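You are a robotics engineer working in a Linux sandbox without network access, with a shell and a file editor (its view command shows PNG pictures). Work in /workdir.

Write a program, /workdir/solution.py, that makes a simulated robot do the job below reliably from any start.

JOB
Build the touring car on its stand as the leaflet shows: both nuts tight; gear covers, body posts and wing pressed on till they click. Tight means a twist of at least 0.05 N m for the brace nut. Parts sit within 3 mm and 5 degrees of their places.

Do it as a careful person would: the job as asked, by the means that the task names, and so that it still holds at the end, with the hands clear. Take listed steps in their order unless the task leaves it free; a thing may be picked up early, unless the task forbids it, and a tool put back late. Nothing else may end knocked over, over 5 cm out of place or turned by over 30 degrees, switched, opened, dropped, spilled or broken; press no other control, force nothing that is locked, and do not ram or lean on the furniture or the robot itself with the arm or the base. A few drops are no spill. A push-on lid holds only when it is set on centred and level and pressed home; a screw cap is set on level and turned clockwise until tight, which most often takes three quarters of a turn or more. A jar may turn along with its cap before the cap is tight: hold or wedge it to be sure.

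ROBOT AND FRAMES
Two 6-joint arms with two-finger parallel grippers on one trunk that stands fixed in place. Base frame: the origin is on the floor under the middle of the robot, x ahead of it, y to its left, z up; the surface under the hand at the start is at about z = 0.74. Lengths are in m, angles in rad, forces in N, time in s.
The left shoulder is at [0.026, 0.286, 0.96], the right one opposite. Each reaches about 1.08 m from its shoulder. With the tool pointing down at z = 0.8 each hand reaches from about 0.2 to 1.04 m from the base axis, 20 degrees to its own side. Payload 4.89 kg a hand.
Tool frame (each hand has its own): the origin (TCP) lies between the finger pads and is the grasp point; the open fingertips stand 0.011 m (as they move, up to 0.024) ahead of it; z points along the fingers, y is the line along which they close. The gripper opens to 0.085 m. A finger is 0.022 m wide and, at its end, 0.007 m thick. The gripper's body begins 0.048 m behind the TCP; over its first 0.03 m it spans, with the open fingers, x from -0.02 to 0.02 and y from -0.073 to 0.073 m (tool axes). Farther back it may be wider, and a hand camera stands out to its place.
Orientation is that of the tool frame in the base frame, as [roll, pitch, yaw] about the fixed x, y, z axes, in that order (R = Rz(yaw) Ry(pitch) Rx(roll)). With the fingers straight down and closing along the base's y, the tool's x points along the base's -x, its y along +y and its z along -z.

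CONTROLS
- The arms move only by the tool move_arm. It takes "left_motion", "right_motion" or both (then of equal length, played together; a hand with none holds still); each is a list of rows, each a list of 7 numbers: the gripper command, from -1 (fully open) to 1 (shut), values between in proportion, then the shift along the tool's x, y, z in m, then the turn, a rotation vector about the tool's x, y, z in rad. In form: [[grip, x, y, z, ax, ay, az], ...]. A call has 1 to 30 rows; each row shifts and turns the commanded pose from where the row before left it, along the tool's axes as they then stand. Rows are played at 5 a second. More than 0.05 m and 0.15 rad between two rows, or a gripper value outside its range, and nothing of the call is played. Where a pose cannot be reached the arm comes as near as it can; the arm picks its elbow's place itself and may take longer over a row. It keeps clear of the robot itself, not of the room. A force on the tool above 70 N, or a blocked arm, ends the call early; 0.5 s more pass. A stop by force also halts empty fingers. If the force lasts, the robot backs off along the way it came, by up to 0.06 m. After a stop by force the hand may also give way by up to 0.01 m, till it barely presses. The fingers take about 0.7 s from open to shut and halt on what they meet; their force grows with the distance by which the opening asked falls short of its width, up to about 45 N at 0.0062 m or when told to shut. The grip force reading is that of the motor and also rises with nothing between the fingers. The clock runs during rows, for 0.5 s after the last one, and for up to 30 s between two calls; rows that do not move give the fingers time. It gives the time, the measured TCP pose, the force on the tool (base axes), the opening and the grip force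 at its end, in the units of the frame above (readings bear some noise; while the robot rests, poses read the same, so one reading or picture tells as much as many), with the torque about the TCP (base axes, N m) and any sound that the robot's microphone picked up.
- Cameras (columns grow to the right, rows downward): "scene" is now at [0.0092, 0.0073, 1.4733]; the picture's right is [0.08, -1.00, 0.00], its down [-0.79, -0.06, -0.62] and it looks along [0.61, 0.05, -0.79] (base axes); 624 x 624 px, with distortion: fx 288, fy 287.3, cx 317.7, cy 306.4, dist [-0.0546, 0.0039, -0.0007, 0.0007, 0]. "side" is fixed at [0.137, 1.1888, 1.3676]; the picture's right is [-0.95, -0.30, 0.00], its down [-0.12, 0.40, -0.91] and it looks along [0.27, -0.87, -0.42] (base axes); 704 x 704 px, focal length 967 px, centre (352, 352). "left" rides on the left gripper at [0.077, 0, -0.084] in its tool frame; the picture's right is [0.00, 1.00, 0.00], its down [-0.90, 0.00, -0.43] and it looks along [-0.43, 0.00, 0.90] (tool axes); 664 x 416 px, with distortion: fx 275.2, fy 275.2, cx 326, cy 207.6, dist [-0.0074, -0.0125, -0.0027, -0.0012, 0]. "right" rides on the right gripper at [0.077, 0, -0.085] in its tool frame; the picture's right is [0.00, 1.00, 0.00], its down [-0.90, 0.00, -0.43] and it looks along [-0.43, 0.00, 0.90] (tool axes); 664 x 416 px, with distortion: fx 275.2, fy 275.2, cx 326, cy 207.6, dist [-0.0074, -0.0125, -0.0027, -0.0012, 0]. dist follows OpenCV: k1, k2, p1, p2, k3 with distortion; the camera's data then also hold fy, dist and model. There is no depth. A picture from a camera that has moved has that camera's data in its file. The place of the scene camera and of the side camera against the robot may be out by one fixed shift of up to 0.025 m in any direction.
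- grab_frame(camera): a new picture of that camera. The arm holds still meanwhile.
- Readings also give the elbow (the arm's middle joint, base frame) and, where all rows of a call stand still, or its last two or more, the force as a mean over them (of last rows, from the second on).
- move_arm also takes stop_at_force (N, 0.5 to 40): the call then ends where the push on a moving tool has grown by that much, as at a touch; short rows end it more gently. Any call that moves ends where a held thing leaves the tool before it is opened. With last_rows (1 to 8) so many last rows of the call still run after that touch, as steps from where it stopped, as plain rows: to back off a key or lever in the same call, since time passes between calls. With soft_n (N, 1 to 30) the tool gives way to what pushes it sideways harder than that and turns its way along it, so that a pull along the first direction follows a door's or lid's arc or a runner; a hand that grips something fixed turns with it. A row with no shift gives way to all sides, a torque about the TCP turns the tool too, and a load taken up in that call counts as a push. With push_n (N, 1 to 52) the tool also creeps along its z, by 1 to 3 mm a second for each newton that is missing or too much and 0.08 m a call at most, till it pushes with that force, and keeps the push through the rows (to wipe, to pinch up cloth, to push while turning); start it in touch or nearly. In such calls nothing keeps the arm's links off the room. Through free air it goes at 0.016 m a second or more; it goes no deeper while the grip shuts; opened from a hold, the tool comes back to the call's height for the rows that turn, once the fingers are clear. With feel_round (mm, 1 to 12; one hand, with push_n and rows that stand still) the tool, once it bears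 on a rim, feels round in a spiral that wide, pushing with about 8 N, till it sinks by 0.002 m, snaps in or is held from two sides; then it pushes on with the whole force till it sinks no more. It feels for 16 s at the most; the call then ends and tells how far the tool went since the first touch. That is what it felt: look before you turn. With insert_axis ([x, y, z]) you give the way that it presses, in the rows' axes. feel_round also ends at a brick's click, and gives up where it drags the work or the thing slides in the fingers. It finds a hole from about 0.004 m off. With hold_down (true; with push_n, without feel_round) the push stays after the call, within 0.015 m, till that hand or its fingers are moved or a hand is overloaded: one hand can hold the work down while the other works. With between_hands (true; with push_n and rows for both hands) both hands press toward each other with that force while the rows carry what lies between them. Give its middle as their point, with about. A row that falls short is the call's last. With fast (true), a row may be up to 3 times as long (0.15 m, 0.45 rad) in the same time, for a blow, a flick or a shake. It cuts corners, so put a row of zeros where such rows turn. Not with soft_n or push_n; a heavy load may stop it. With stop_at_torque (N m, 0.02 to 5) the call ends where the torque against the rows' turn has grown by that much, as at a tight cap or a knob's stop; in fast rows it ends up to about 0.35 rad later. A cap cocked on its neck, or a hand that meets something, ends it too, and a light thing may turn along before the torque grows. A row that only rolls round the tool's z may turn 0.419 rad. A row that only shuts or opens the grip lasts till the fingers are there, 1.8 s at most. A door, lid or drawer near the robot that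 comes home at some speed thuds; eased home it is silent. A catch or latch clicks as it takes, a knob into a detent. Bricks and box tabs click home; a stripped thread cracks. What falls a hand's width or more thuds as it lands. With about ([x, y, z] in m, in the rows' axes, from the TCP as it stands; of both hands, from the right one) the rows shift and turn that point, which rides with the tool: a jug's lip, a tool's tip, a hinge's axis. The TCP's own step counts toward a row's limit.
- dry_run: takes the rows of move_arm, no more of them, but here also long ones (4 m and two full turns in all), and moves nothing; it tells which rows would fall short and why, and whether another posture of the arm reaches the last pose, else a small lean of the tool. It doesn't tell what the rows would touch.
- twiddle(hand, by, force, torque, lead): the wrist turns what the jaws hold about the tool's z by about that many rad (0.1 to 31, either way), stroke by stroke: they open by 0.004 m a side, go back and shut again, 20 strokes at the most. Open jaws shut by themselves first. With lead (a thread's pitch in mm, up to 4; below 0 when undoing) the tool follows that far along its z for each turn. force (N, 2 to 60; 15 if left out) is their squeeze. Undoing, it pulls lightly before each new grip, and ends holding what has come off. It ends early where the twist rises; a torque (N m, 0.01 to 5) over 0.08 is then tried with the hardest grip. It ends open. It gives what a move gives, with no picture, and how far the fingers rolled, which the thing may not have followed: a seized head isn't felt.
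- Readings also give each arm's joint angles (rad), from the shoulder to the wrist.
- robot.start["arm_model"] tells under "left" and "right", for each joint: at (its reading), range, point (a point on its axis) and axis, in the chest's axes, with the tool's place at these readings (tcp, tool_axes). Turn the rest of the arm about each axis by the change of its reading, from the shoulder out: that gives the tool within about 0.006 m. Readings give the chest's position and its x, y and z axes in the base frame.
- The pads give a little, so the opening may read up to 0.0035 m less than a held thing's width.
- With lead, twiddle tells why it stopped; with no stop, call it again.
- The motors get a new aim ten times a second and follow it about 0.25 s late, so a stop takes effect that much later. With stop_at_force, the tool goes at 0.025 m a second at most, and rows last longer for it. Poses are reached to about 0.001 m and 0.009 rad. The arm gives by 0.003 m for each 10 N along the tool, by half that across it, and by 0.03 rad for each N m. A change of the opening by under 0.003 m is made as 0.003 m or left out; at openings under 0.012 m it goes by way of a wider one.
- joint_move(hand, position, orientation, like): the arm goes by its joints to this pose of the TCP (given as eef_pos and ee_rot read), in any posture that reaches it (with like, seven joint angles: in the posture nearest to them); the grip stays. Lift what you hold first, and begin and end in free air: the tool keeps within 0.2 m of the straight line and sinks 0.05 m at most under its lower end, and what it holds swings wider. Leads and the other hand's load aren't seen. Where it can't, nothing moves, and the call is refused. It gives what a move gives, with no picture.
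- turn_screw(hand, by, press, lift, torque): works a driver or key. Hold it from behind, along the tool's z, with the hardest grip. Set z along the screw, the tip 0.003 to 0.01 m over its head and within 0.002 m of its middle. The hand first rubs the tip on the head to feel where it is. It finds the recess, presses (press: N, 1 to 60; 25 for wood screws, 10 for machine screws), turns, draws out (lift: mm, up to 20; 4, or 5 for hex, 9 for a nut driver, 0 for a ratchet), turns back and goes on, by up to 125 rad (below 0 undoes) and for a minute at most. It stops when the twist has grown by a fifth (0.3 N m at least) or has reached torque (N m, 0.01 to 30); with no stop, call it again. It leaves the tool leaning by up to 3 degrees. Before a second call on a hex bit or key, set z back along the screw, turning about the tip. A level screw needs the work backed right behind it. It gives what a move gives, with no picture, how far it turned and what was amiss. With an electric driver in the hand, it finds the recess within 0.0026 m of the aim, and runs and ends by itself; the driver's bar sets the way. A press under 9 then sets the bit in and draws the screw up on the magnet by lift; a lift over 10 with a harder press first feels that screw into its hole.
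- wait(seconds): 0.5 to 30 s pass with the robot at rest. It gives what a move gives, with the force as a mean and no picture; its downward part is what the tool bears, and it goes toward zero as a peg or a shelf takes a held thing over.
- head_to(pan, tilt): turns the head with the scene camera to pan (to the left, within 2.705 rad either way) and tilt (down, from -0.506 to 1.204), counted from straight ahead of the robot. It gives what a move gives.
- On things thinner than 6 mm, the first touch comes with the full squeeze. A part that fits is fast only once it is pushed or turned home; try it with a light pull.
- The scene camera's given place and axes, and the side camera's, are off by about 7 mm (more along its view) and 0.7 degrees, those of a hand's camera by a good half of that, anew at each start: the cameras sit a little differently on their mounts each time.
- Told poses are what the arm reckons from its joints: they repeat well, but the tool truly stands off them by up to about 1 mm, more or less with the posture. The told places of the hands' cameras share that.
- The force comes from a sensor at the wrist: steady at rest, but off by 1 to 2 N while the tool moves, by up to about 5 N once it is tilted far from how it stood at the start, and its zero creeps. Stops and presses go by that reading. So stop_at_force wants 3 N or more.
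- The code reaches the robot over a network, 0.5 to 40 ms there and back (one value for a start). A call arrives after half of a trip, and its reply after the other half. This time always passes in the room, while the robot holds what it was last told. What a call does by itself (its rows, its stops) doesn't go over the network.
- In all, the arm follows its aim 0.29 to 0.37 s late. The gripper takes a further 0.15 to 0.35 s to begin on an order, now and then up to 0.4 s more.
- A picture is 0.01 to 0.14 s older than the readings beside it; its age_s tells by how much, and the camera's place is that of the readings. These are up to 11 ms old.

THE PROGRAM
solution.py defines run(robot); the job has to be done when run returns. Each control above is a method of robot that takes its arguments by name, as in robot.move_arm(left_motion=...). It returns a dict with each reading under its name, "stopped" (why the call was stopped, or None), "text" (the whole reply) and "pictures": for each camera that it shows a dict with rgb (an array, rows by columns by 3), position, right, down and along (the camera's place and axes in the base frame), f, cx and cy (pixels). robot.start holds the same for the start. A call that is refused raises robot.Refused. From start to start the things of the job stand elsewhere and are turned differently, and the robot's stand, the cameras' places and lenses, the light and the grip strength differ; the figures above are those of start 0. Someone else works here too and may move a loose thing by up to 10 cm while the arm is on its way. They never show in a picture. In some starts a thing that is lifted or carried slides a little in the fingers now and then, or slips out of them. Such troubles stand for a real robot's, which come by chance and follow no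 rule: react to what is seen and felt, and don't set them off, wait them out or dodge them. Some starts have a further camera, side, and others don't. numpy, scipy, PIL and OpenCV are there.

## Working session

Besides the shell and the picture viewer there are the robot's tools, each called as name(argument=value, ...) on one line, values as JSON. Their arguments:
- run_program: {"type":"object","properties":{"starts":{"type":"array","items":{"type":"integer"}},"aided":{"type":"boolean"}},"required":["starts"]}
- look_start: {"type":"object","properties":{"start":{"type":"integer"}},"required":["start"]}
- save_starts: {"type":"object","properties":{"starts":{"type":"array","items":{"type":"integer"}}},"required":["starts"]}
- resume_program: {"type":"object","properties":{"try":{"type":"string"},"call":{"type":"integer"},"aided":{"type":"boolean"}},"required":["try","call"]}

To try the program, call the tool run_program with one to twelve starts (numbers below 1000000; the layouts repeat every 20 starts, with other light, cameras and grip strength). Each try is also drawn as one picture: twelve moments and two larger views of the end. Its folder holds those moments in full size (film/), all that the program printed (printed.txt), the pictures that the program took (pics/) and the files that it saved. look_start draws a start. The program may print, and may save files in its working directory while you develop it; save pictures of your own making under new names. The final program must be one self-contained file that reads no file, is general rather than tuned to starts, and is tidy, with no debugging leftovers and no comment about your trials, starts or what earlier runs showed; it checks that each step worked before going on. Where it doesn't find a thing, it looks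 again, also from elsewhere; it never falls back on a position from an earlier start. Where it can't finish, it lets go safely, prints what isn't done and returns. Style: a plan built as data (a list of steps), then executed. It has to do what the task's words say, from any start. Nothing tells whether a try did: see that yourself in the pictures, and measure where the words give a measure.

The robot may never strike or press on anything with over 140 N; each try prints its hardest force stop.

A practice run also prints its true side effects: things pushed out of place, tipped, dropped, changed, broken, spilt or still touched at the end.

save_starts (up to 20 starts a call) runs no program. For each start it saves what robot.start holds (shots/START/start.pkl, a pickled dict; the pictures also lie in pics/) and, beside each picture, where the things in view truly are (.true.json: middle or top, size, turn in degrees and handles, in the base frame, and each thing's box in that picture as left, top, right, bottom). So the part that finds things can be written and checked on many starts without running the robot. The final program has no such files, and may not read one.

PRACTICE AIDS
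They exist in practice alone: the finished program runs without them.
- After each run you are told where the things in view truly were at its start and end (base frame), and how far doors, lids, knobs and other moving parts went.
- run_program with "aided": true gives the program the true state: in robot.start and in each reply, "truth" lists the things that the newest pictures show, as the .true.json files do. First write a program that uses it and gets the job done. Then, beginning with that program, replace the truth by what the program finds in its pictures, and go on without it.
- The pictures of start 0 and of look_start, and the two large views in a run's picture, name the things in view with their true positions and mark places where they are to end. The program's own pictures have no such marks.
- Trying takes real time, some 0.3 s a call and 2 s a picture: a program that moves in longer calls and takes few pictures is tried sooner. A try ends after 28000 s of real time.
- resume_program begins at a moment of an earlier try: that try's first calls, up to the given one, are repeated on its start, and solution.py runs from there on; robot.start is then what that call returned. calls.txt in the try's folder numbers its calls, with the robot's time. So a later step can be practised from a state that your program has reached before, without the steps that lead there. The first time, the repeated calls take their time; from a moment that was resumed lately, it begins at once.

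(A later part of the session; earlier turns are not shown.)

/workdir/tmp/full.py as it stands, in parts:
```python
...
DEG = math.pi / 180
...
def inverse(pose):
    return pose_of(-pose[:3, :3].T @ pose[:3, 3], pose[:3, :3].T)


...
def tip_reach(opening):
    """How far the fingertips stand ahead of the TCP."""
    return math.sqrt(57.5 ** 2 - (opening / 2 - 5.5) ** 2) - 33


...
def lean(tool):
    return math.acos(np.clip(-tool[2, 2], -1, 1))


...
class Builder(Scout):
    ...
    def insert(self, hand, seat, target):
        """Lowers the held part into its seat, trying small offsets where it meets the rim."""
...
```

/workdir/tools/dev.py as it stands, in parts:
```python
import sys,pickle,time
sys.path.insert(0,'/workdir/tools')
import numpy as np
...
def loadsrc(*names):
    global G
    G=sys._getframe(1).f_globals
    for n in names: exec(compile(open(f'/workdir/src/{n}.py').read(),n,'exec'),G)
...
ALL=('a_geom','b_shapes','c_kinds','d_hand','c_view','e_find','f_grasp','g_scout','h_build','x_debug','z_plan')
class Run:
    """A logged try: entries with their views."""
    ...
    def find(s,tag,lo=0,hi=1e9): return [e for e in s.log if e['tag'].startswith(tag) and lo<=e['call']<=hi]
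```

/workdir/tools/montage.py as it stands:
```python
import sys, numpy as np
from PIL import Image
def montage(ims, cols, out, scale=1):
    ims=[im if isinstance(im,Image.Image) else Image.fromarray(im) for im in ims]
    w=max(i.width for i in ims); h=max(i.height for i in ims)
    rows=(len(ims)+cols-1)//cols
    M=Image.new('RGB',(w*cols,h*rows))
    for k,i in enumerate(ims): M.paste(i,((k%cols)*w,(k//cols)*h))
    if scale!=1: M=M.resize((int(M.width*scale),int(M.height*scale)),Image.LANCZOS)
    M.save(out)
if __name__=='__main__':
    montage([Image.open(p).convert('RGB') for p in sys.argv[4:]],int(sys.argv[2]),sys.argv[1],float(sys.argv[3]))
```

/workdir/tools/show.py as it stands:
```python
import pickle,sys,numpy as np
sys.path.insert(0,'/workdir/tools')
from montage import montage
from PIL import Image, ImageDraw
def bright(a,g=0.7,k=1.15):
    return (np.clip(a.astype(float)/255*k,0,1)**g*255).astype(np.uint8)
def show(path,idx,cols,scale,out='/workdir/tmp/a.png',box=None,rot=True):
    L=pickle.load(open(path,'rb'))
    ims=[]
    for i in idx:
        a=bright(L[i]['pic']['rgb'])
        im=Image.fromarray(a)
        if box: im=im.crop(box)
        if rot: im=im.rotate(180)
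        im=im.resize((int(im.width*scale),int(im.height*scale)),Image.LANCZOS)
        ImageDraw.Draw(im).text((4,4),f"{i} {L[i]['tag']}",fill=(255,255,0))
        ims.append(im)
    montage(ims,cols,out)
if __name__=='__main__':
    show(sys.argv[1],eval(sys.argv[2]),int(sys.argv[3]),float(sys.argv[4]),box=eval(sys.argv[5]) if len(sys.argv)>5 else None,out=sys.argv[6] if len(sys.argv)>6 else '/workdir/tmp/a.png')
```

run_program(starts=[100,101,102,106,112,113,116,107,119,109])

```text
start 100: the program ran to its end; ended at 450 s after 211 calls; force stops 0; side effects: none; picture: runs/016_start100/film.png
truly, at the start (base frame, m): drive battery middle [0.435, 0.382, 0.757], turned -90.0 degrees; battery brace middle [0.408, 0.295, 0.759], turned 144.0 degrees; receiver middle [0.573, 0.195, 0.756], turned -167.0 degrees; steering servo middle [0.455, 0.095, 0.764], turned -114.0 degrees; speed control middle [0.413, 0.142, 0.758], turned 163.0 degrees; drive motor middle [0.434, -0.041, 0.765], turned -90.0 degrees; wheel axle middle [0.632, 0.333, 0.778], turned -90.0 degrees; wheel axle middle [0.632, -0.151, 0.778], turned -90.0 degrees; drive shaft middle [0.434, -0.176, 0.769], turned -90.0 degrees; top deck middle [0.502, 0.092, 0.762], turned -90.0 degrees; foam bumper middle [0.5, 0.324, 0.756], turned 0.0 degrees; brace nut middle [0.352, 0.43, 0.748], turned -33.0 degrees; brace nut middle [0.668, -0.322, 0.746], turned -15.0 degrees; gear cover middle [0.508, 0.421, 0.755], turned -62.0 degrees; gear cover middle [0.611, -0.294, 0.751], turned -163.0 degrees; body post middle [0.657, 0.452, 0.754], turned 172.0 degrees
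truly, at the end (base frame, m): drive battery middle [0.597, 0.079, 0.779], turned 90.0 degrees; battery brace middle [0.597, 0.08, 0.795], turned 90.0 degrees; receiver middle [0.573, 0.195, 0.756], turned -167.0 degrees; steering servo middle [0.455, 0.095, 0.764], turned -114.0 degrees; speed control middle [0.413, 0.142, 0.758], turned 163.0 degrees; drive motor middle [0.434, -0.041, 0.765], turned -90.0 degrees; wheel axle middle [0.632, 0.333, 0.778], turned -90.0 degrees; wheel axle middle [0.632, -0.151, 0.778], turned -90.0 degrees; drive shaft middle [0.434, -0.176, 0.769], turned -90.0 degrees; top deck middle [0.502, 0.092, 0.762], turned -90.0 degrees; foam bumper middle [0.499, 0.324, 0.756], turned 0.0 degrees; brace nut middle [0.597, 0.126, 0.802], turned 36.0 degrees; brace nut middle [0.668, -0.322, 0.746], turned -15.0 degrees; gear cover middle [0.508, 0.421, 0.755], turned -62.0 degrees; gear cover middle [0.611, -0.294, 0.751], turned -163.0 degrees; body post middle [0.656, 0.452, 0.754], turned 172.0 degrees
Stopped: the nut does not get tight. Not done: screw on the nut at (-32, -35, 45); screw on the nut at (60, -35, 45); fit the control at (-16.5, 33, 22); fit the servo at (-55.3, 33, 22); fit the receiver at (-56, -35, 22); fit the motor at (30, 27.1, 41.6); fit the axle at (-100, 0, 41.6); fit the axle at (100, 0, 41.6); fit the shaft at (0, 0, 41.5); fit the cover at (-100, 0, 46.75); fit the cover at (100, 0, 46.75); press the covers home; fit the deck at (0, 0, 61.5); fit the post at (-131, 0, 64.5); fit the post at (131, 0, 64.5); press the posts home; fit the wing at (152, 0, 51); press the wing home; fit the bumper at (-151.5, 0, 22).

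start 101: the program ran to its end; ended at 1974 s after 797 calls; force stops 0; side effects: none; picture: runs/016_start101/film.png
truly, at the start (base frame, m): drive battery middle [0.535, 0.182, 0.757], turned -90.0 degrees; battery brace middle [0.505, 0.079, 0.757], turned 174.0 degrees; receiver middle [0.666, -0.043, 0.756], turned 162.0 degrees; steering servo middle [0.544, -0.116, 0.764], turned 77.0 degrees; speed control middle [0.55, -0.169, 0.758], turned 148.0 degrees; drive motor middle [0.534, -0.241, 0.765], turned -90.0 degrees; wheel axle middle [0.732, 0.133, 0.778], turned -90.0 degrees; wheel axle middle [0.732, -0.351, 0.778], turned -90.0 degrees; drive shaft middle [0.534, -0.376, 0.769], turned -90.0 degrees; top deck middle [0.602, -0.108, 0.762], turned -90.0 degrees; foam bumper middle [0.599, 0.124, 0.756], turned 0.0 degrees; brace nut middle [0.476, 0.129, 0.746], turned -18.0 degrees; brace nut middle [0.598, -0.526, 0.746], turned 50.0 degrees; gear cover middle [0.837, 0.264, 0.751], turned -178.0 degrees; gear cover middle [0.662, -0.484, 0.752], turned -159.0 degrees; body post middle [0.637, 0.246, 0.754], turned 155.0 degrees
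truly, at the end (base frame, m): drive battery middle [0.697, -0.12, 0.779], turned 90.0 degrees; battery brace middle [0.697, -0.121, 0.795], turned 90.0 degrees; receiver middle [0.697, -0.05, 0.778], turned -91.0 degrees; steering servo middle [0.765, -0.047, 0.786], turned -90.0 degrees; speed control middle [0.765, -0.089, 0.78], turned -88.0 degrees; drive motor middle [0.758, -0.141, 0.79], turned -90.0 degrees; wheel axle middle [0.732, -0.007, 0.79], turned -90.0 degrees; wheel axle middle [0.733, -0.207, 0.79], turned -90.0 degrees; drive shaft middle [0.732, -0.106, 0.79], turned -90.0 degrees; top deck middle [0.602, -0.108, 0.762], turned -90.0 degrees; foam bumper middle [0.599, 0.124, 0.756], turned 0.0 degrees; brace nut middle [0.697, -0.074, 0.799], turned 22.0 degrees; brace nut middle [0.697, -0.166, 0.799], turned -134.0 degrees; gear cover middle [0.732, -0.014, 0.803], turned -91.0 degrees; gear cover middle [0.512, -0.068, 0.755], turned -90.0 degrees; body post middle [0.637, 0.246, 0.754], turned 155.0 degrees
Trying again: the battery is no longer where it was
Trying again: the right arm did not get where it was sent
Trying again: the cover is not in its seat
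Trying again: the left arm did not get where it was sent
Trying again: the cover is not to be made out
Trying again: the right hand met something on its way down
Trying again: the right hand met something on its way down
Trying again: the cover is not to be made out
Trying again: the cover is not to be made out
Trying again: the cover is not to be made out
Trying again: the cover is not to be made out
Trying again: the cover is not to be made out
Stopped: the cover could not be fitted. Not done: fit the cover at (-100, 0, 46.75); fit the cover at (100, 0, 46.75); press the covers home; fit the deck at (0, 0, 61.5); fit the post at (-131, 0, 64.5); fit the post at (131, 0, 64.5); press the posts home; fit the wing at (152, 0, 51); press the wing home; fit the bumper at (-151.5, 0, 22).

start 102: the program crashed; ended at 273 s after 134 calls; force stops 0; side effects: none; picture: runs/016_start102/film.png
truly, at the start (base frame, m): drive battery middle [0.414, 0.398, 0.757], turned -30.0 degrees; battery brace middle [0.405, 0.254, 0.754], turned 93.0 degrees; receiver middle [0.561, 0.254, 0.756], turned 45.0 degrees; steering servo middle [0.416, 0.119, 0.764], turned -172.0 degrees; speed control middle [0.549, 0.174, 0.758], turned -98.0 degrees; drive motor middle [0.42, 0.01, 0.762], turned 83.0 degrees; wheel axle middle [0.632, 0.333, 0.778], turned -90.0 degrees; wheel axle middle [0.596, -0.143, 0.778], turned -75.0 degrees; drive shaft middle [0.434, -0.176, 0.769], turned -90.0 degrees; top deck middle [0.502, 0.092, 0.762], turned -90.0 degrees; foam bumper middle [0.499, 0.324, 0.756], turned 0.0 degrees; brace nut middle [0.45, 0.472, 0.748], turned 15.0 degrees; brace nut middle [0.675, -0.322, 0.746], turned 162.0 degrees; gear cover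 middle [0.731, 0.439, 0.752], turned 104.0 degrees; gear cover middle [0.573, -0.327, 0.747], turned -31.0 degrees; body post middle [0.574, 0.421, 0.754], turned 140.0 degrees
truly, at the end (base frame, m): drive battery middle [0.596, 0.079, 0.779], turned -90.0 degrees; battery brace middle [0.597, 0.079, 0.795], turned -90.0 degrees; receiver middle [0.561, 0.254, 0.756], turned 45.0 degrees; steering servo middle [0.416, 0.119, 0.764], turned -172.0 degrees; speed control middle [0.549, 0.174, 0.758], turned -98.0 degrees; drive motor middle [0.42, 0.01, 0.762], turned 83.0 degrees; wheel axle middle [0.632, 0.333, 0.778], turned -90.0 degrees; wheel axle middle [0.596, -0.143, 0.778], turned -75.0 degrees; drive shaft middle [0.434, -0.176, 0.769], turned -90.0 degrees; top deck middle [0.502, 0.092, 0.762], turned -90.0 degrees; foam bumper middle [0.499, 0.324, 0.756], turned 0.0 degrees; brace nut middle [0.45, 0.472, 0.748], turned 15.0 degrees; brace nut middle [0.675, -0.322, 0.746], turned 162.0 degrees; gear cover middle [0.731, 0.439, 0.752], turned 105.0 degrees; gear cover middle [0.573, -0.327, 0.747], turned -31.0 degrees; body post middle [0.574, 0.421, 0.754], turned 140.0 degrees
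steps farther than a row can; nothing moved. Not done: screw on the nut at (-32, -35, 45); screw on the nut at (60, -35, 45); fit the control at (-16.5, 33, 22); fit the servo at (-55.3, 33, 22); fit the receiver at (-56, -35, 22); fit the motor at (30, 27.1, 41.6); fit the axle at (-100, 0, 41.6); fit the axle at (100, 0, 41.6); fit the shaft at (0, 0, 41.5); fit the cover at (-100, 0, 46.75); fit the cover at (100, 0, 46.75); press the covers home; fit the deck at (0, 0, 61.5); fit the post at (-131, 0, 64.5); fit the post at (131, 0, 64.5); press the posts home; fit the wing at (152, 0, 51); press the wing home; fit the bumper at (-151.5, 0, 22).
The hands could not be taken clear: the left arm did not get where it was sent.
Traceback (most recent call last):
  File "solution.py", line 1919, in run
    last_look(builder)  #dbg
    ~~~~~~~~~^^^^^^^^^
  File "solution.py", line 1866, in last_look
    keep('end', builder.look_from(h, [builder.outlook(h, c, b, s, 250) for b, s in ((0, 45), (0, 0), (-60, 45))]), builder.bench.things())
                ~~~~~~~~~~~~~~~~~^^^^^^^^^^^^^^^^^^^^^^^^^^^^^^^^^^^^^^^^^^^^^^^^^^^^^^^^^^^^^^^^^^^^^^^^^^^^^^^^
  File "solution.py", line 1415, in look_from
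    self.travel(hand, pose, OPEN)
    ~~~~~~~~~~~^^^^^^^^^^^^^^^^^^
  File "solution.py", line 1399, in travel
    self.cross_over(hand, hand.drawn_in(top))
    ~~~~~~~~~~~~~~~^^^^^^^^^^^^^^^^^^^^^^^^^^
  File "solution.py", line 1382, in cross_over
    return hand.follow(poses, tolerance=5)
           ~~~~~~~~~~~^^^^^^^^^^^^^^^^^^^^
  File "solution.py", line 593, in follow
    if self.play(poses + poses[-1:]) or np.linalg.norm(self.pose[:3, 3] - poses[-1][:3, 3]) > tolerance:
       ~~~~~~~~~^^^^^^^^^^^^^^^^^^^^
  File "solution.py", line 575, in play
    reply = self.robot.move_arm(**{f'{self.side}_motion': self.rows(poses[first:first + 30])}, **options)
  File "solution.py", line 1850, in call
    r = getattr(robot, name)(**k); STATE['calls'] += 1; STATE['clock'] = r.get('clock', STATE['clock']); return r
Refused: row 1 steps farther than a row can; nothing moved

start 106: the program ran to its end; ended at 499 s after 148 calls; force stops 0; side effects: none; picture: runs/016_start106/film.png
truly, at the start (base frame, m): drive battery middle [0.485, 0.232, 0.757], turned -90.0 degrees; battery brace middle [0.485, 0.107, 0.762], turned -90.0 degrees; receiver middle [0.624, 0.083, 0.756], turned 77.0 degrees; steering servo middle [0.457, -0.042, 0.764], turned 39.0 degrees; speed control middle [0.508, -0.125, 0.758], turned -146.0 degrees; drive motor middle [0.484, -0.191, 0.765], turned -90.0 degrees; wheel axle middle [0.682, 0.183, 0.778], turned -90.0 degrees; wheel axle middle [0.682, -0.301, 0.778], turned -90.0 degrees; drive shaft middle [0.484, -0.326, 0.769], turned -90.0 degrees; top deck middle [0.552, -0.058, 0.762], turned -90.0 degrees; foam bumper middle [0.549, 0.174, 0.756], turned 0.0 degrees; brace nut middle [0.433, 0.321, 0.746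], turned -22.0 degrees; brace nut middle [0.688, -0.431, 0.748], turned 80.0 degrees; gear cover middle [0.791, 0.269, 0.752], turned 115.0 degrees; gear cover middle [0.743, -0.371, 0.755], turned 8.0 degrees; body post middle [0.419, 0.247, 0.746], turned -168.0 degrees
truly, at the end (base frame, m): drive battery middle [0.647, -0.071, 0.779], turned 89.0 degrees; battery brace middle [0.646, -0.07, 0.795], turned 89.0 degrees; receiver middle [0.624, 0.083, 0.756], turned 77.0 degrees; steering servo middle [0.457, -0.042, 0.764], turned 39.0 degrees; speed control middle [0.508, -0.125, 0.758], turned -146.0 degrees; drive motor middle [0.484, -0.191, 0.765], turned -90.0 degrees; wheel axle middle [0.682, 0.183, 0.778], turned -90.0 degrees; wheel axle middle [0.682, -0.301, 0.778], turned -90.0 degrees; drive shaft middle [0.485, -0.326, 0.769], turned -90.0 degrees; top deck middle [0.552, -0.058, 0.762], turned -90.0 degrees; foam bumper middle [0.549, 0.174, 0.756], turned 0.0 degrees; brace nut middle [0.433, 0.321, 0.746], turned -22.0 degrees; brace nut middle [0.648, -0.025, 0.799], turned 155.0 degrees; gear cover middle [0.792, 0.269, 0.752], turned 115.0 degrees; gear cover middle [0.743, -0.371, 0.755], turned 8.0 degrees; body post middle [0.419, 0.247, 0.746], turned -168.0 degrees
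Stopped: the nut does not get tight. Not done: screw on the nut at (-32, -35, 45); screw on the nut at (60, -35, 45); fit the control at (-16.5, 33, 22); fit the servo at (-55.3, 33, 22); fit the receiver at (-56, -35, 22); fit the motor at (30, 27.1, 41.6); fit the axle at (-100, 0, 41.6); fit the axle at (100, 0, 41.6); fit the shaft at (0, 0, 41.5); fit the cover at (-100, 0, 46.75); fit the cover at (100, 0, 46.75); press the covers home; fit the deck at (0, 0, 61.5); fit the post at (-131, 0, 64.5); fit the post at (131, 0, 64.5); press the posts home; fit the wing at (152, 0, 51); press the wing home; fit the bumper at (-151.5, 0, 22).

start 112: the program crashed; ended at 1473 s after 553 calls; force stops 0; side effects: none; picture: runs/016_start112/film.png
truly, at the start (base frame, m): drive battery middle [0.435, 0.282, 0.757], turned -90.0 degrees; battery brace middle [0.407, 0.181, 0.754], turned -70.0 degrees; receiver middle [0.565, 0.095, 0.756], turned 35.0 degrees; steering servo middle [0.462, -0.108, 0.764], turned 27.0 degrees; speed control middle [0.544, 0.035, 0.758], turned -175.0 degrees; drive motor middle [0.437, -0.045, 0.762], turned 4.0 degrees; wheel axle middle [0.632, 0.233, 0.778], turned -90.0 degrees; wheel axle middle [0.632, -0.251, 0.778], turned -90.0 degrees; drive shaft middle [0.434, -0.276, 0.769], turned -90.0 degrees; top deck middle [0.502, -0.008, 0.762], turned -90.0 degrees; foam bumper middle [0.721, 0.063, 0.756], turned -162.0 degrees; brace nut middle [0.634, 0.346, 0.754], turned -43.0 degrees; brace nut middle [0.648, -0.417, 0.746], turned 161.0 degrees; gear cover middle [0.702, 0.346, 0.755], turned -65.0 degrees; gear cover middle [0.515, -0.386, 0.751], turned -179.0 degrees; body post middle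 [0.537, 0.331, 0.754], turned 55.0 degrees
truly, at the end (base frame, m): drive battery middle [0.597, -0.024, 0.779], turned 91.0 degrees; battery brace middle [0.598, -0.024, 0.795], turned -89.0 degrees; receiver middle [0.597, 0.047, 0.778], turned -89.0 degrees; steering servo middle [0.664, 0.051, 0.786], turned -89.0 degrees; speed control middle [0.664, 0.009, 0.78], turned -89.0 degrees; drive motor middle [0.659, -0.044, 0.79], turned -89.0 degrees; wheel axle middle [0.631, 0.091, 0.79], turned -89.0 degrees; wheel axle middle [0.634, -0.109, 0.79], turned -88.0 degrees; drive shaft middle [0.632, -0.008, 0.79], turned -89.0 degrees; top deck middle [0.632, -0.009, 0.817], turned 91.0 degrees; foam bumper middle [0.41, 0.005, 0.756], turned -95.0 degrees; brace nut middle [0.597, 0.023, 0.799], turned 88.0 degrees; brace nut middle [0.598, -0.069, 0.799], turned -18.0 degrees; gear cover middle [0.631, 0.091, 0.801], turned -89.0 degrees; gear cover middle [0.633, -0.109, 0.801], turned 91.0 degrees; body post middle [0.545, 0.321, 0.755], turned 45.0 degrees
Trying again: the right arm did not get where it was sent
Stopped: row 24 steps farther than a row can; nothing moved. Not done: fit the post at (-131, 0, 64.5); fit the post at (131, 0, 64.5); press the posts home; fit the wing at (152, 0, 51); press the wing home; fit the bumper at (-151.5, 0, 22).
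The hands could not be taken clear: the left arm did not get where it was sent.
Traceback (most recent call last):
  File "solution.py", line 1919, in run
    last_look(builder)  #dbg
    ~~~~~~~~~^^^^^^^^^
  File "solution.py", line 1866, in last_look
    keep('end', builder.look_from(h, [builder.outlook(h, c, b, s, 250) for b, s in ((0, 45), (0, 0), (-60, 45))]), builder.bench.things())
                ~~~~~~~~~~~~~~~~~^^^^^^^^^^^^^^^^^^^^^^^^^^^^^^^^^^^^^^^^^^^^^^^^^^^^^^^^^^^^^^^^^^^^^^^^^^^^^^^^
  File "solution.py", line 1415, in look_from
    self.travel(hand, pose, OPEN)
    ~~~~~~~~~~~^^^^^^^^^^^^^^^^^^
  File "solution.py", line 1397, in travel
    hand.grip(opening)
    ~~~~~~~~~^^^^^^^^^
  File "solution.py", line 625, in grip
    self.play([self.aim] * 3)
    ~~~~~~~~~^^^^^^^^^^^^^^^^
  File "solution.py", line 586, in play
    raise Trouble(f'the {part.kind.name} slipped out of the fingers')
<run_path>.Trouble: the post slipped out of the fingers

start 113: the program ran to its end; ended at 553 s after 273 calls; force stops 0; side effects: none; picture: runs/016_start113/film.png
truly, at the start (base frame, m): drive battery middle [0.535, 0.332, 0.757], turned -90.0 degrees; battery brace middle [0.535, 0.207, 0.762], turned -90.0 degrees; receiver middle [0.745, 0.218, 0.756], turned 157.0 degrees; steering servo middle [0.507, 0.053, 0.764], turned 114.0 degrees; speed control middle [0.562, 0.055, 0.758], turned 7.0 degrees; drive motor middle [0.534, -0.091, 0.765], turned -90.0 degrees; wheel axle middle [0.732, 0.283, 0.778], turned -90.0 degrees; wheel axle middle [0.732, -0.201, 0.778], turned -90.0 degrees; drive shaft middle [0.534, -0.226, 0.769], turned -90.0 degrees; top deck middle [0.602, 0.042, 0.762], turned -90.0 degrees; foam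 bumper middle [0.599, 0.274, 0.756], turned 0.0 degrees; brace nut middle [0.77, 0.444, 0.746], turned 173.0 degrees; brace nut middle [0.787, -0.357, 0.746], turned -7.0 degrees; gear cover middle [0.835, 0.391, 0.752], turned 74.0 degrees; gear cover middle [0.723, -0.269, 0.755], turned -2.0 degrees; body post middle [0.465, 0.2, 0.747], turned 43.0 degrees
truly, at the end (base frame, m): drive battery middle [0.697, 0.03, 0.779], turned -90.0 degrees; battery brace middle [0.697, 0.03, 0.795], turned 91.0 degrees; receiver middle [0.745, 0.218, 0.756], turned 157.0 degrees; steering servo middle [0.507, 0.053, 0.764], turned 114.0 degrees; speed control middle [0.562, 0.055, 0.758], turned 7.0 degrees; drive motor middle [0.536, -0.091, 0.765], turned -90.0 degrees; wheel axle middle [0.732, 0.283, 0.778], turned -90.0 degrees; wheel axle middle [0.732, -0.201, 0.778], turned -90.0 degrees; drive shaft middle [0.534, -0.226, 0.769], turned -90.0 degrees; top deck middle [0.602, 0.042, 0.762], turned -90.0 degrees; foam bumper middle [0.599, 0.274, 0.756], turned 0.0 degrees; brace nut middle [0.77, 0.444, 0.746], turned 173.0 degrees; brace nut middle [0.787, -0.357, 0.746], turned -7.0 degrees; gear cover middle [0.835, 0.391, 0.752], turned 74.0 degrees; gear cover middle [0.723, -0.269, 0.755], turned -2.0 degrees; body post middle [0.465, 0.2, 0.747], turned 43.0 degrees
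Trying again: the left hand met something on its way down
Trying again: the left hand met something on its way down
Trying again: the left hand met something on its way down
Trying again: the left hand met something on its way down
Trying again: the battery slipped out of the fingers
Trying again: the fingers can not get at the nut
Trying again: the fingers can not get at the nut
Trying again: the fingers can not get at the nut
Trying again: the fingers can not get at the nut
Trying again: the fingers can not get at the nut
Trying again: the fingers can not get at the nut
Trying again: the fingers can not get at the nut
Trying again: the fingers can not get at the nut
Trying again: the fingers can not get at the nut
Trying again: the fingers can not get at the nut
Stopped: the nut could not be fitted. Not done: screw on the nut at (-32, -35, 45); screw on the nut at (60, -35, 45); fit the control at (-16.5, 33, 22); fit the servo at (-55.3, 33, 22); fit the receiver at (-56, -35, 22); fit the motor at (30, 27.1, 41.6); fit the axle at (-100, 0, 41.6); fit the axle at (100, 0, 41.6); fit the shaft at (0, 0, 41.5); fit the cover at (-100, 0, 46.75); fit the cover at (100, 0, 46.75); press the covers home; fit the deck at (0, 0, 61.5); fit the post at (-131, 0, 64.5); fit the post at (131, 0, 64.5); press the posts home; fit the wing at (152, 0, 51); press the wing home; fit the bumper at (-151.5, 0, 22).

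start 116: the program crashed; ended at 1401 s after 541 calls; force stops 0; side effects: none; picture: runs/016_start116/film.png
truly, at the start (base frame, m): drive battery middle [0.485, 0.182, 0.757], turned -90.0 degrees; battery brace middle [0.459, 0.048, 0.758], turned 153.0 degrees; receiver middle [0.757, -0.11, 0.756], turned -153.0 degrees; steering servo middle [0.462, -0.093, 0.764], turned 80.0 degrees; speed control middle [0.731, 0.085, 0.758], turned -7.0 degrees; drive motor middle [0.484, -0.241, 0.765], turned -90.0 degrees; wheel axle middle [0.673, 0.229, 0.778], turned -89.0 degrees; wheel axle middle [0.731, -0.375, 0.778], turned -2.0 degrees; drive shaft middle [0.485, -0.376, 0.769], turned -90.0 degrees; top deck middle [0.552, -0.108, 0.762], turned -90.0 degrees; foam bumper middle [0.549, 0.124, 0.756], turned 0.0 degrees; brace nut middle [0.534, 0.249, 0.754], turned 101.0 degrees; brace nut middle [0.581, -0.484, 0.746], turned 30.0 degrees; gear cover middle [0.786, 0.237, 0.753], turned -165.0 degrees; gear cover middle [0.654, -0.497, 0.751], turned 93.0 degrees; body post middle [0.479, 0.246, 0.754], turned 70.0 degrees
truly, at the end (base frame, m): drive battery middle [0.646, -0.123, 0.779], turned 90.0 degrees; battery brace middle [0.647, -0.124, 0.795], turned -90.0 degrees; receiver middle [0.646, -0.052, 0.778], turned -90.0 degrees; steering servo middle [0.714, -0.049, 0.786], turned -90.0 degrees; speed control middle [0.714, -0.092, 0.78], turned 90.0 degrees; drive motor middle [0.708, -0.144, 0.79], turned -90.0 degrees; wheel axle middle [0.681, -0.008, 0.79], turned -90.0 degrees; wheel axle middle [0.682, -0.209, 0.79], turned -90.0 degrees; drive shaft middle [0.682, -0.11, 0.79], turned -90.0 degrees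; top deck middle [0.681, -0.108, 0.817], turned 90.0 degrees; foam bumper middle [0.55, 0.124, 0.756], turned 0.0 degrees; brace nut middle [0.647, -0.077, 0.799], turned -75.0 degrees; brace nut middle [0.647, -0.169, 0.799], turned -147.0 degrees; gear cover middle [0.681, -0.009, 0.801], turned -90.0 degrees; gear cover middle [0.682, -0.209, 0.801], turned -90.0 degrees; body post middle [0.461, -0.078, 0.755], turned 176.0 degrees
Trying again: the nut is no longer where it was
Trying again: the left hand met something on its way down
Trying again: the left hand met something on its way down
Trying again: the left hand met something on its way down
Trying again: the left hand met something on its way down
Trying again: the left hand met something on its way down
Trying again: the left hand met something on its way down
Trying again: the left hand met something on its way down
Trying again: the left hand met something on its way down
Trying again: the left hand met something on its way down
Trying again: the left hand met something on its way down
Stopped: the post could not be fitted. Not done: fit the post at (-131, 0, 64.5); fit the post at (131, 0, 64.5); press the posts home; fit the wing at (152, 0, 51); press the wing home; fit the bumper at (-151.5, 0, 22).
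The hands could not be taken clear: the left hand met something on its way down.
Traceback (most recent call last):
  File "solution.py", line 1919, in run
    last_look(builder)  #dbg
    ~~~~~~~~~^^^^^^^^^
  File "solution.py", line 1866, in last_look
    keep('end', builder.look_from(h, [builder.outlook(h, c, b, s, 250) for b, s in ((0, 45), (0, 0), (-60, 45))]), builder.bench.things())
                ~~~~~~~~~~~~~~~~~^^^^^^^^^^^^^^^^^^^^^^^^^^^^^^^^^^^^^^^^^^^^^^^^^^^^^^^^^^^^^^^^^^^^^^^^^^^^^^^^
  File "solution.py", line 1415, in look_from
    self.travel(hand, pose, OPEN)
    ~~~~~~~~~~~^^^^^^^^^^^^^^^^^^
  File "solution.py", line 1397, in travel
    hand.grip(opening)
    ~~~~~~~~~^^^^^^^^^
  File "solution.py", line 625, in grip
    self.play([self.aim] * 3)
    ~~~~~~~~~^^^^^^^^^^^^^^^^
  File "solution.py", line 586, in play
    raise Trouble(f'the {part.kind.name} slipped out of the fingers')
<run_path>.Trouble: the post slipped out of the fingers

start 107: the program ran to its end; ended at 1743 s after 744 calls; force stops 0; side effects: none; picture: runs/016_start107/film.png
truly, at the start (base frame, m): drive battery middle [0.635, 0.182, 0.757], turned -90.0 degrees; battery brace middle [0.615, 0.078, 0.754], turned -56.0 degrees; receiver middle [0.751, -0.134, 0.756], turned -4.0 degrees; steering servo middle [0.635, -0.099, 0.764], turned -90.0 degrees; speed control middle [0.615, -0.051, 0.758], turned -177.0 degrees; drive motor middle [0.615, -0.175, 0.762], turned -78.0 degrees; wheel axle middle [0.832, 0.133, 0.778], turned -90.0 degrees; wheel axle middle [0.832, -0.351, 0.778], turned -90.0 degrees; drive shaft middle [0.634, -0.376, 0.769], turned -90.0 degrees; top deck middle [0.702, -0.108, 0.762], turned -90.0 degrees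; foam bumper middle [0.699, 0.124, 0.756], turned 0.0 degrees; brace nut middle [0.786, 0.232, 0.754], turned -22.0 degrees; brace nut middle [0.691, -0.441, 0.754], turned 10.0 degrees; gear cover middle [0.85, 0.253, 0.755], turned 51.0 degrees; gear cover middle [0.786, -0.476, 0.754], turned 127.0 degrees; body post middle [0.736, 0.247, 0.754], turned -132.0 degrees
truly, at the end (base frame, m): drive battery middle [0.797, -0.123, 0.779], turned 91.0 degrees; battery brace middle [0.798, -0.123, 0.795], turned -89.0 degrees; receiver middle [0.797, -0.053, 0.778], turned 91.0 degrees; steering servo middle [0.865, -0.048, 0.786], turned -89.0 degrees; speed control middle [0.865, -0.091, 0.78], turned 91.0 degrees; drive motor middle [0.86, -0.142, 0.79], turned -89.0 degrees; wheel axle middle [0.831, -0.008, 0.79], turned 91.0 degrees; wheel axle middle [0.834, -0.209, 0.79], turned -89.0 degrees; drive shaft middle [0.833, -0.108, 0.79], turned -89.0 degrees; top deck middle [0.833, -0.108, 0.817], turned 91.0 degrees; foam bumper middle [0.834, 0.046, 0.798], turned -93.0 degrees; brace nut middle [0.797, -0.077, 0.799], turned 138.0 degrees; brace nut middle [0.798, -0.169, 0.799], turned -171.0 degrees; gear cover middle [0.831, -0.008, 0.801], turned 91.0 degrees; gear cover middle [0.833, -0.208, 0.801], turned 91.0 degrees; body post middle [0.83, 0.023, 0.83], turned -47.0 degrees
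Trying again: the post is no longer where it was
The car is built.

start 119: the program ran to its end; ended at 1741 s after 688 calls; force stops 0; side effects: none; picture: runs/016_start119/film.png
truly, at the start (base frame, m): drive battery middle [0.478, 0.32, 0.757], turned 97.0 degrees; battery brace middle [0.593, -0.027, 0.754], turned 79.0 degrees; receiver middle [0.672, 0.218, 0.756], turned -170.0 degrees; steering servo middle [0.476, 0.217, 0.764], turned -41.0 degrees; speed control middle [0.46, 0.119, 0.758], turned -9.0 degrees; drive motor middle [0.486, -0.091, 0.765], turned -90.0 degrees; wheel axle middle [0.682, 0.283, 0.778], turned -90.0 degrees; wheel axle middle [0.699, -0.2, 0.778], turned -90.0 degrees; drive shaft middle [0.484, -0.226, 0.769], turned -90.0 degrees; top deck middle [0.552, 0.042, 0.762], turned -90.0 degrees; foam bumper middle [0.55, 0.322, 0.756], turned 152.0 degrees; brace nut middle [0.427, 0.322, 0.746], turned -27.0 degrees; brace nut middle [0.616, -0.376, 0.746], turned -169.0 degrees; gear cover middle [0.677, 0.411, 0.754], turned 177.0 degrees; gear cover middle [0.744, -0.35, 0.751], turned 125.0 degrees; body post middle [0.741, 0.419, 0.746], turned 76.0 degrees
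truly, at the end (base frame, m): drive battery middle [0.648, 0.028, 0.779], turned -90.0 degrees; battery brace middle [0.647, 0.028, 0.795], turned -89.0 degrees; receiver middle [0.647, 0.098, 0.778], turned -90.0 degrees; steering servo middle [0.715, 0.101, 0.786], turned -90.0 degrees; speed control middle [0.715, 0.059, 0.78], turned 91.0 degrees; drive motor middle [0.71, 0.007, 0.79], turned -90.0 degrees; wheel axle middle [0.682, 0.142, 0.79], turned -90.0 degrees; wheel axle middle [0.682, -0.058, 0.79], turned -90.0 degrees; drive shaft middle [0.682, 0.041, 0.79], turned -90.0 degrees; top deck middle [0.682, 0.042, 0.817], turned 90.0 degrees; foam bumper middle [0.55, 0.322, 0.756], turned 152.0 degrees; brace nut middle [0.647, 0.074, 0.799], turned -1.0 degrees; brace nut middle [0.647, -0.018, 0.799], turned 39.0 degrees; gear cover middle [0.682, 0.142, 0.801], turned -90.0 degrees; gear cover middle [0.682, -0.058, 0.801], turned 90.0 degrees; body post middle [0.741, 0.419, 0.746], turned 76.0 degrees
Trying again: the fingers met something at the post
Trying again: the fingers met something at the post
Trying again: the fingers met something at the post
Trying again: the fingers met something at the post
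Trying again: the fingers met something at the post
Trying again: the post is no longer where it was
Trying again: the post is no longer where it was
Trying again: the fingers met something at the post
Trying again: the fingers met something at the post
Trying again: the fingers met something at the post
Stopped: the post could not be fitted. Not done: fit the post at (-131, 0, 64.5); fit the post at (131, 0, 64.5); press the posts home; fit the wing at (152, 0, 51); press the wing home; fit the bumper at (-151.5, 0, 22).

start 109: the program ran to its end; ended at 559 s after 291 calls; force stops 0; side effects: none; picture: runs/016_start109/film.png
truly, at the start (base frame, m): drive battery middle [0.646, 0.311, 0.757], turned -110.0 degrees; battery brace middle [0.62, 0.091, 0.759], turned 58.0 degrees; receiver middle [0.777, 0.119, 0.756], turned 21.0 degrees; steering servo middle [0.747, -0.073, 0.764], turned -161.0 degrees; speed control middle [0.659, -0.055, 0.758], turned -116.0 degrees; drive motor middle [0.634, -0.141, 0.765], turned -90.0 degrees; wheel axle middle [0.832, 0.233, 0.778], turned -90.0 degrees; wheel axle middle [0.832, -0.251, 0.778], turned -90.0 degrees; drive shaft middle [0.634, -0.276, 0.769], turned -90.0 degrees; top deck middle [0.702, -0.008, 0.762], turned -90.0 degrees; foam bumper middle [0.699, 0.224, 0.756], turned 0.0 degrees; brace nut middle [0.812, 0.369, 0.746], turned -22.0 degrees; brace nut middle [0.741, -0.381, 0.748], turned -154.0 degrees; gear cover middle [0.882, 0.314, 0.755], turned -90.0 degrees; gear cover middle [0.803, -0.324, 0.755], turned -176.0 degrees; body post middle [0.922, 0.316, 0.754], turned -90.0 degrees
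truly, at the end (base frame, m): drive battery middle [0.797, -0.021, 0.779], turned 90.0 degrees; battery brace middle [0.796, -0.021, 0.795], turned -90.0 degrees; receiver middle [0.777, 0.119, 0.756], turned 21.0 degrees; steering servo middle [0.747, -0.073, 0.764], turned -161.0 degrees; speed control middle [0.659, -0.055, 0.758], turned -116.0 degrees; drive motor middle [0.634, -0.141, 0.765], turned -90.0 degrees; wheel axle middle [0.832, 0.233, 0.778], turned -90.0 degrees; wheel axle middle [0.832, -0.251, 0.778], turned -90.0 degrees; drive shaft middle [0.634, -0.276, 0.769], turned -90.0 degrees; top deck middle [0.702, -0.008, 0.762], turned -90.0 degrees; foam bumper middle [0.699, 0.224, 0.756], turned 0.0 degrees; brace nut middle [0.812, 0.369, 0.746], turned -22.0 degrees; brace nut middle [0.741, -0.381, 0.748], turned -154.0 degrees; gear cover middle [0.882, 0.314, 0.755], turned -90.0 degrees; gear cover middle [0.803, -0.324, 0.755], turned -176.0 degrees; body post middle [0.922, 0.316, 0.754], turned -90.0 degrees
Trying again: the battery slipped out of the fingers
Trying again: the fingers met something at the nut
Trying again: the fingers met something at the nut
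Trying again: the fingers met something at the nut
Trying again: the fingers met something at the nut
Trying again: the fingers met something at the nut
Trying again: the fingers met something at the nut
Trying again: the fingers met something at the nut
Trying again: the fingers met something at the nut
Trying again: the fingers met something at the nut
Trying again: the fingers met something at the nut
Stopped: the nut could not be fitted. Not done: screw on the nut at (-32, -35, 45); screw on the nut at (60, -35, 45); fit the control at (-16.5, 33, 22); fit the servo at (-55.3, 33, 22); fit the receiver at (-56, -35, 22); fit the motor at (30, 27.1, 41.6); fit the axle at (-100, 0, 41.6); fit the axle at (100, 0, 41.6); fit the shaft at (0, 0, 41.5); fit the cover at (-100, 0, 46.75); fit the cover at (100, 0, 46.75); press the covers home; fit the deck at (0, 0, 61.5); fit the post at (-131, 0, 64.5); fit the post at (131, 0, 64.5); press the posts home; fit the wing at (152, 0, 51); press the wing home; fit the bumper at (-151.5, 0, 22).
```

```bash
cd /workdir; tail -n 300 tmp/mon.txt | awk '/Mem/{if($3>m)m=$3} END{print "max mem",m}'; grep -h load tmp/mon.txt | awk '{print $(NF-2)}' | tr '\n' ' ' | cut -c1-400; echo; for s in 100 101 107 119; do tail -1 runs/016_start$s/notes.txt; done; echo; sed -n '/screw on/,$p' runs/016_start100/notes.txt | cut -c1-210 | head -40; echo; sed -n '/screw on/,$p' runs/016_start106/notes.txt | cut -c1-210 | head -24
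```

```text
max mem 1849
0.00, 0.00, 0.30, 0.32, 1.28, 1.48, 4.79, 6.62, 7.77, 8.70, 6.65, 4.35, 2.89, 1.81, 1.53, 0.98, 0.66, 0.54, 0.33, 0.20, 0.17, 0.10, 0.26, 0.22, 0.19, 0.11, 0.20, 0.12, 0.07, 0.04, 0.02, 0.01, 0.01, 0.00, 0.00, 0.00, 0.00, 0.00, 0.00, 0.00, 0.07, 0.12, 0.14, 0.08, 0.25, 0.22, 0.20, 0.30, 0.25, 0.36, 0.41, 0.39, 0.45, 0.80, 0.61, 0.37, 0.29, 0.42, 0.31, 0.32, 0.19, 0.18, 0.19, 0.12, 0.13, 0.14, 0.08

 211   450 cpu 44.2 real 610.9
 797  1974 cpu 186.2 real 2804.4
 744  1743 cpu 101.5 real 2706.8
 688  1741 cpu 101.8 real 2740.1

 108   220 screw on the nut at (-32, -35, 45)
 117   237   located nut 0.55 ([-339.3 -280.7 -0.9] 20 109) (1.48 1.88)
 117   237   move left aside c4.4 w16+12/10 tip[-3.4 0.0 5.1] lean 10/15 pull 0
 122   251     before grasp [-0.7 0.3 0.0] 0.04 0.28 0.85
 126   257     gripped 15.6 of 16 off [-0.4 -0.4 0.5] [-0.1 -0.0 0.2] [-0.1 -0.4 0.9]
 129   259     load ((([0.1 0.0 0.0] -0.06) 29.8 0.42 0.59) (([0.3 0.0 0.0] -14.5) 17.9 0.33 0.62))
 132   268     load ((([-0.1 -0.0 -0.0] -0.22) 28.7 0.38 0.79) (([-0.2 -0.0 -0.0] -6.47) 18.5 0.26 0.81))
 137   276     laid ([56.1 -219.6 8.8] 0 0)
 146   292   located nut 0.68 ([60.1 -216.1 7.8] 90 -93) (5.42 1.57)
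 146   292   move left aside c8.1 w16+12/10 tip[1.9 0.0 7.1] lean 45/45 pull 0
 151   305     before grasp [-0.3 -2.2 0.0] 1.09 0.61 0.78
 155   311     gripped 16.0 of 16 off [-0.8 0.1 -0.2] [-0.2 -0.2 -0.0] [0.2 -0.6 -0.5]
 158   313     load ((([0.1 0.0 -0.0] 0.03) 39.3 0.55 0.76) (([0.7 0.0 1.6] 13.1) 34.5 0.62 0.80))
 161   322     load ((([0.3 -0.1 0.0] -0.45) 37.0 0.50 0.83) (([0.3 -0.1 1.5] 6.66) 33.5 0.45 0.86))
 165   329     laid ([55.8 -220.8 6.8] 0 -90)
 174   343   located nut 0.71 ([55.1 -220.6 6.3] 0 -74) (0.81 0.00)
 174   343   move left seat c2.8 w16+12/8 tip[0.0 0.0 4.0] lean 0/0 pull 0
 179   355     before grasp [-0.0 -0.2 0.0] 0.00 0.56 0.84
 183   360     gripped 16.0 of 16 off [-0.3 -0.2 0.6] [-0.2 0.3 -0.0] [0.0 0.1 0.3]
 186   363     load ((([-0.6 0.0 -0.1] -0.49) 38.2 0.54 0.81) (([-0.1 -0.0 -1.5] -23.1) 13.8 0.20 0.83))
 189   369     car [-0.4 -0.4 -0.1] [-0.4 0.5 0.0] 0.40 1229
 189   369     load ((([0.2 -0.1 0.0] -0.27) 19.6 0.26 0.64) (([1.1 -0.0 -0.4] 15.6) 22.6 0.29 0.65))
 191   372     down 3.30 off [0.0 0.3 0.1] [-0.1 0.3] [-0.1 -0.3 1.2]
 192   379     feel 3 8 [-2.5 -1.2 -6.5] [0.3 0.1 8.0] it sank and bears again, or is held from two sides; the comm ( [-0.0029, -0.0005, -0.005])
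 192   379     felt -3.14 off [0.6 -0.1 -0.5] [0.9 -2.0]
 193   412     twiddle 7.59 False (: 3 stopped: the grip shut on nothing)
 194   414     twiddle 0.00 False (: 0 stopped: the jaws are shut, and hold nothing)
 195   416     twiddle 0.00 False (: 0 stopped: the jaws are shut, and hold nothing)
 196   419     twiddle 0.00 False (: 0 stopped: the jaws are shut, and hold nothing)
 197   421     twiddle 0.00 False (: 0 stopped: the jaws are shut, and hold nothing)
 198   423     twiddle 0.00 False (: 0 stopped: the jaws are shut, and hold nothing)
 199   425     twiddle 0.00 False (: 0 stopped: the jaws are shut, and hold nothing)
 201   427     car [-0.1 -0.1 0.0] [-0.1 -0.0 -0.1] 0.45 1347
 201   427     seated [0.7 -0.6 0.0] 0.08 0.52 0.47
 201   427 !! Stopped: the nut does not get tight. Not done: screw on the nut at (-32, -35, 45); screw on the nut at (60, -35, 45); fit the control at (-16.5, 33, 22); fit the servo at (-55.3, 33, 22); fit the 
 201   427 cpu 44.0 real 588.5
 211   450 cpu 44.2 real 610.9

 106   222 screw on the nut at (-32, -35, 45)
 115   241   located nut 0.72 ([372.7 6.8 -0.1] 22 149) (0.90 0.11)
 115   241   move right seat c3.6 w16+12/8 tip[0.0 0.0 6.0] lean 22/0 pull 0
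 120   254     before grasp [-0.0 0.1 0.0] 0.20 0.50 0.68
 123   259     gripped 15.7 of 16 off [-0.0 -0.2 0.4] [0.2 -0.0 -0.0] [1.1 -0.2 0.0]
 126   262     load ((([-0.1 0.0 0.0] 0.02) 32.2 0.45 0.75) (([0.3 0.0 0.0] 31.4) 20.8 0.25 0.77))
 129   267     car [-0.1 0.6 1.1] [-0.3 -0.0 -0.1] 0.34 1968
 129   267     load ((([-0.2 -0.0 0.0] 0.15) 39.9 0.56 0.66) (([-7.4 0.0 6.3] 63.0) 23.6 0.24 0.74))
 131   270     down -0.40 off [-0.1 0.1 0.2] [0.4 -0.1] [-0.3 0.2 -0.1]
 132   336     twiddle 20.6 False (: 7)
 133   399     twiddle 15.7 False (: 6)
 134   465     twiddle 6.54 False (: 6 stopped: the grip shut on nothing)
 135   467     twiddle 0.00 False (: 0 stopped: the jaws are shut, and hold nothing)
 136   469     twiddle 0.00 False (: 0 stopped: the jaws are shut, and hold nothing)
 138   472     car [-0.5 0.1 -0.8] [-0.2 0.3 -0.5] 0.39 1574
 138   472     seated [-0.4 -0.7 -0.0] 0.14 0.49 0.61
 138   472 !! Stopped: the nut does not get tight. Not done: screw on the nut at (-32, -35, 45); screw on the nut at (60, -35, 45); fit the control at (-16.5, 33, 22); fit the servo at (-55.3, 33, 22); fit the 
 138   472 cpu 39.0 real 709.1
 148   499 cpu 39.1 real 738.9
```

```bash
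cd /workdir; cat > tmp/t17.py <<'E'
import sys,glob; sys.path.insert(0,'/workdir/tools')
from dev import *
loadsrc(*ALL)
for d in sorted(glob.glob('runs/01[36]_*')):
    R=Run(d[5:])
    for e in R.find('seat nut'):
        prev=[x for x in R.log if x['call']<e['call'] and x['tag']=='load nut'][-1]; side=e['views'][0]['side']
        t0=inverse(prev['car'])@prev['hands'][side]['pose']; n0=inverse(prev['hands'][side]['pose'])@prev['items'][0][1]
        t=inverse(e['car'])@e['hands'][side]['pose']
        print(d[5:],side,'tip over nut bottom at grasp %.1f'%(n0[2,3]-tip_reach(16)),'end tip',(t[:3,3]-[0,0,26+tip_reach(16)]).round(1),'lean %.1f'%(lean(t)/DEG))
E
python tmp/t17.py; grep -h -E "twiddle|down .* off|felt" runs/016_start1{01,07,12,16,19}/notes.txt | grep -B2 twiddle | cut -c1-110 | grep -v '^--' | cut -c11- | tr -s ' ' | head -50
```

```text
013_start4 left tip over nut bottom at grasp 1.2 end tip [-32.6 -36.   48.9] lean 0.7
013_start4 right tip over nut bottom at grasp 3.9 end tip [ 60.4 -35.8  47.2] lean 1.6
016_start100 left tip over nut bottom at grasp 3.9 end tip [-24.7 -31.2  60.9] lean 15.3
016_start101 left tip over nut bottom at grasp 3.6 end tip [-31.9 -34.7  49.3] lean 1.0
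016_start101 right tip over nut bottom at grasp 3.7 end tip [ 58.8 -35.9  50.7] lean 1.3
016_start106 right tip over nut bottom at grasp 6.4 end tip [-31.7 -35.2  56.5] lean 0.8
016_start107 left tip over nut bottom at grasp 3.6 end tip [-31.9 -35.   48.2] lean 0.8
016_start107 right tip over nut bottom at grasp 4.3 end tip [ 59.2 -35.3  48.9] lean 0.6
016_start112 left tip over nut bottom at grasp 3.7 end tip [-32.6 -36.3  49.6] lean 1.3
016_start112 right tip over nut bottom at grasp 3.5 end tip [ 60.3 -35.9  51.1] lean 1.9
016_start116 left tip over nut bottom at grasp 3.6 end tip [-32.7 -33.4  47.9] lean 0.8
016_start116 right tip over nut bottom at grasp 3.8 end tip [ 59.6 -34.5  47.3] lean 1.2
016_start119 left tip over nut bottom at grasp 3.8 end tip [-33.  -35.   49.3] lean 1.2
016_start119 right tip over nut bottom at grasp 4.1 end tip [ 59.7 -35.5  48.8] lean 0.8
 down 0.04 off [-0.1 -0.1 -0.1] [-0.2 0.3] [-0.1 0.3 0.9]
 down -2.81 off [-0.2 0.1 0.3] [0.2 0.2] [-0.2 0.9 0.0]
 twiddle 20.4 False (: 7)
 twiddle 15.7 False (: 6)
 twiddle 2.23 True (: 3 stopped: the twist at the wrist rose to the torque asked for)
 down -2.93 off [-0.2 0.4 -0.2] [0.3 0.2] [-0.4 0.3 -0.2]
 twiddle 16.1 False (: 6)
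 twiddle 15.7 False (: 6)
 twiddle 6.65 True (: 6 stopped: the twist at the wrist rose to the torque asked for)
 down 0.50 off [-0.1 0.1 -0.0] [-0.1 -0.0] [-0.7 -0.4 0.5]
 down -2.27 off [-0.0 -0.0 0.2] [-0.5 0.3] [-0.7 0.8 0.9]
 twiddle 20.4 False (: 7)
 twiddle 15.7 False (: 6)
 twiddle 1.87 True (: 3 stopped: the twist at the wrist rose to the torque asked for)
 down -2.95 off [0.0 0.2 0.0] [0.2 0.2] [-0.4 0.2 -0.1]
 twiddle 16.1 False (: 6)
 twiddle 15.7 False (: 6)
 twiddle 6.81 True (: 5 stopped: the twist at the wrist rose to the torque asked for)
 felt -1.08 off [-0.2 -0.3 -0.2] [-0.6 1.1]
 down -2.20 off [-0.1 0.0 -0.1] [0.4 -0.6] [0.0 -0.7 0.3]
 twiddle 16.8 False (: 6)
 twiddle 15.7 False (: 6)
 twiddle 6.67 True (: 5 stopped: the twist at the wrist rose to the torque asked for)
 down 0.39 off [0.1 -0.3 0.1] [-0.0 -0.2] [1.3 -0.5 -0.1]
 twiddle 16.4 False (: 6)
 twiddle 15.7 False (: 6)
 twiddle 6.67 True (: 5 stopped: the twist at the wrist rose to the torque asked for)
 felt 1.12 off [-0.0 0.6 0.0] [2.3 0.4]
 down -3.48 off [0.3 0.1 -0.1] [0.1 -0.6] [-0.7 0.5 0.4]
 twiddle 16.8 False (: 6)
 twiddle 15.7 False (: 6)
 twiddle 5.32 True (: 4 stopped: the twist at the wrist rose to the torque asked for)
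 down -2.74 off [-0.0 0.0 0.0] [-0.0 -0.2] [-0.6 -0.8 0.6]
 twiddle 16.1 False (: 6)
 twiddle 15.7 False (: 6)
 twiddle 6.67 True (: 5 stopped: the twist at the wrist rose to the torque asked for)
 down -0.34 off [-0.1 0.1 -0.0] [-0.1 -0.1] [0.7 0.1 1.1]
 down -0.12 off [0.0 0.1 0.2] [0.1 -0.1] [0.0 -0.1 0.7]
 twiddle 20.8 False (: 7)
 twiddle 15.7 False (: 6)
 twiddle 6.67 True (: 5 stopped: the twist at the wrist rose to the torque asked for)
 down -2.68 off [-0.2 0.3 0.1] [0.4 0.0] [1.4 -0.3 0.3]
 twiddle 16.4 False (: 6)
 twiddle 15.7 False (: 6)
 twiddle 6.41 True (: 5 stopped: the twist at the wrist rose to the torque asked for)
```

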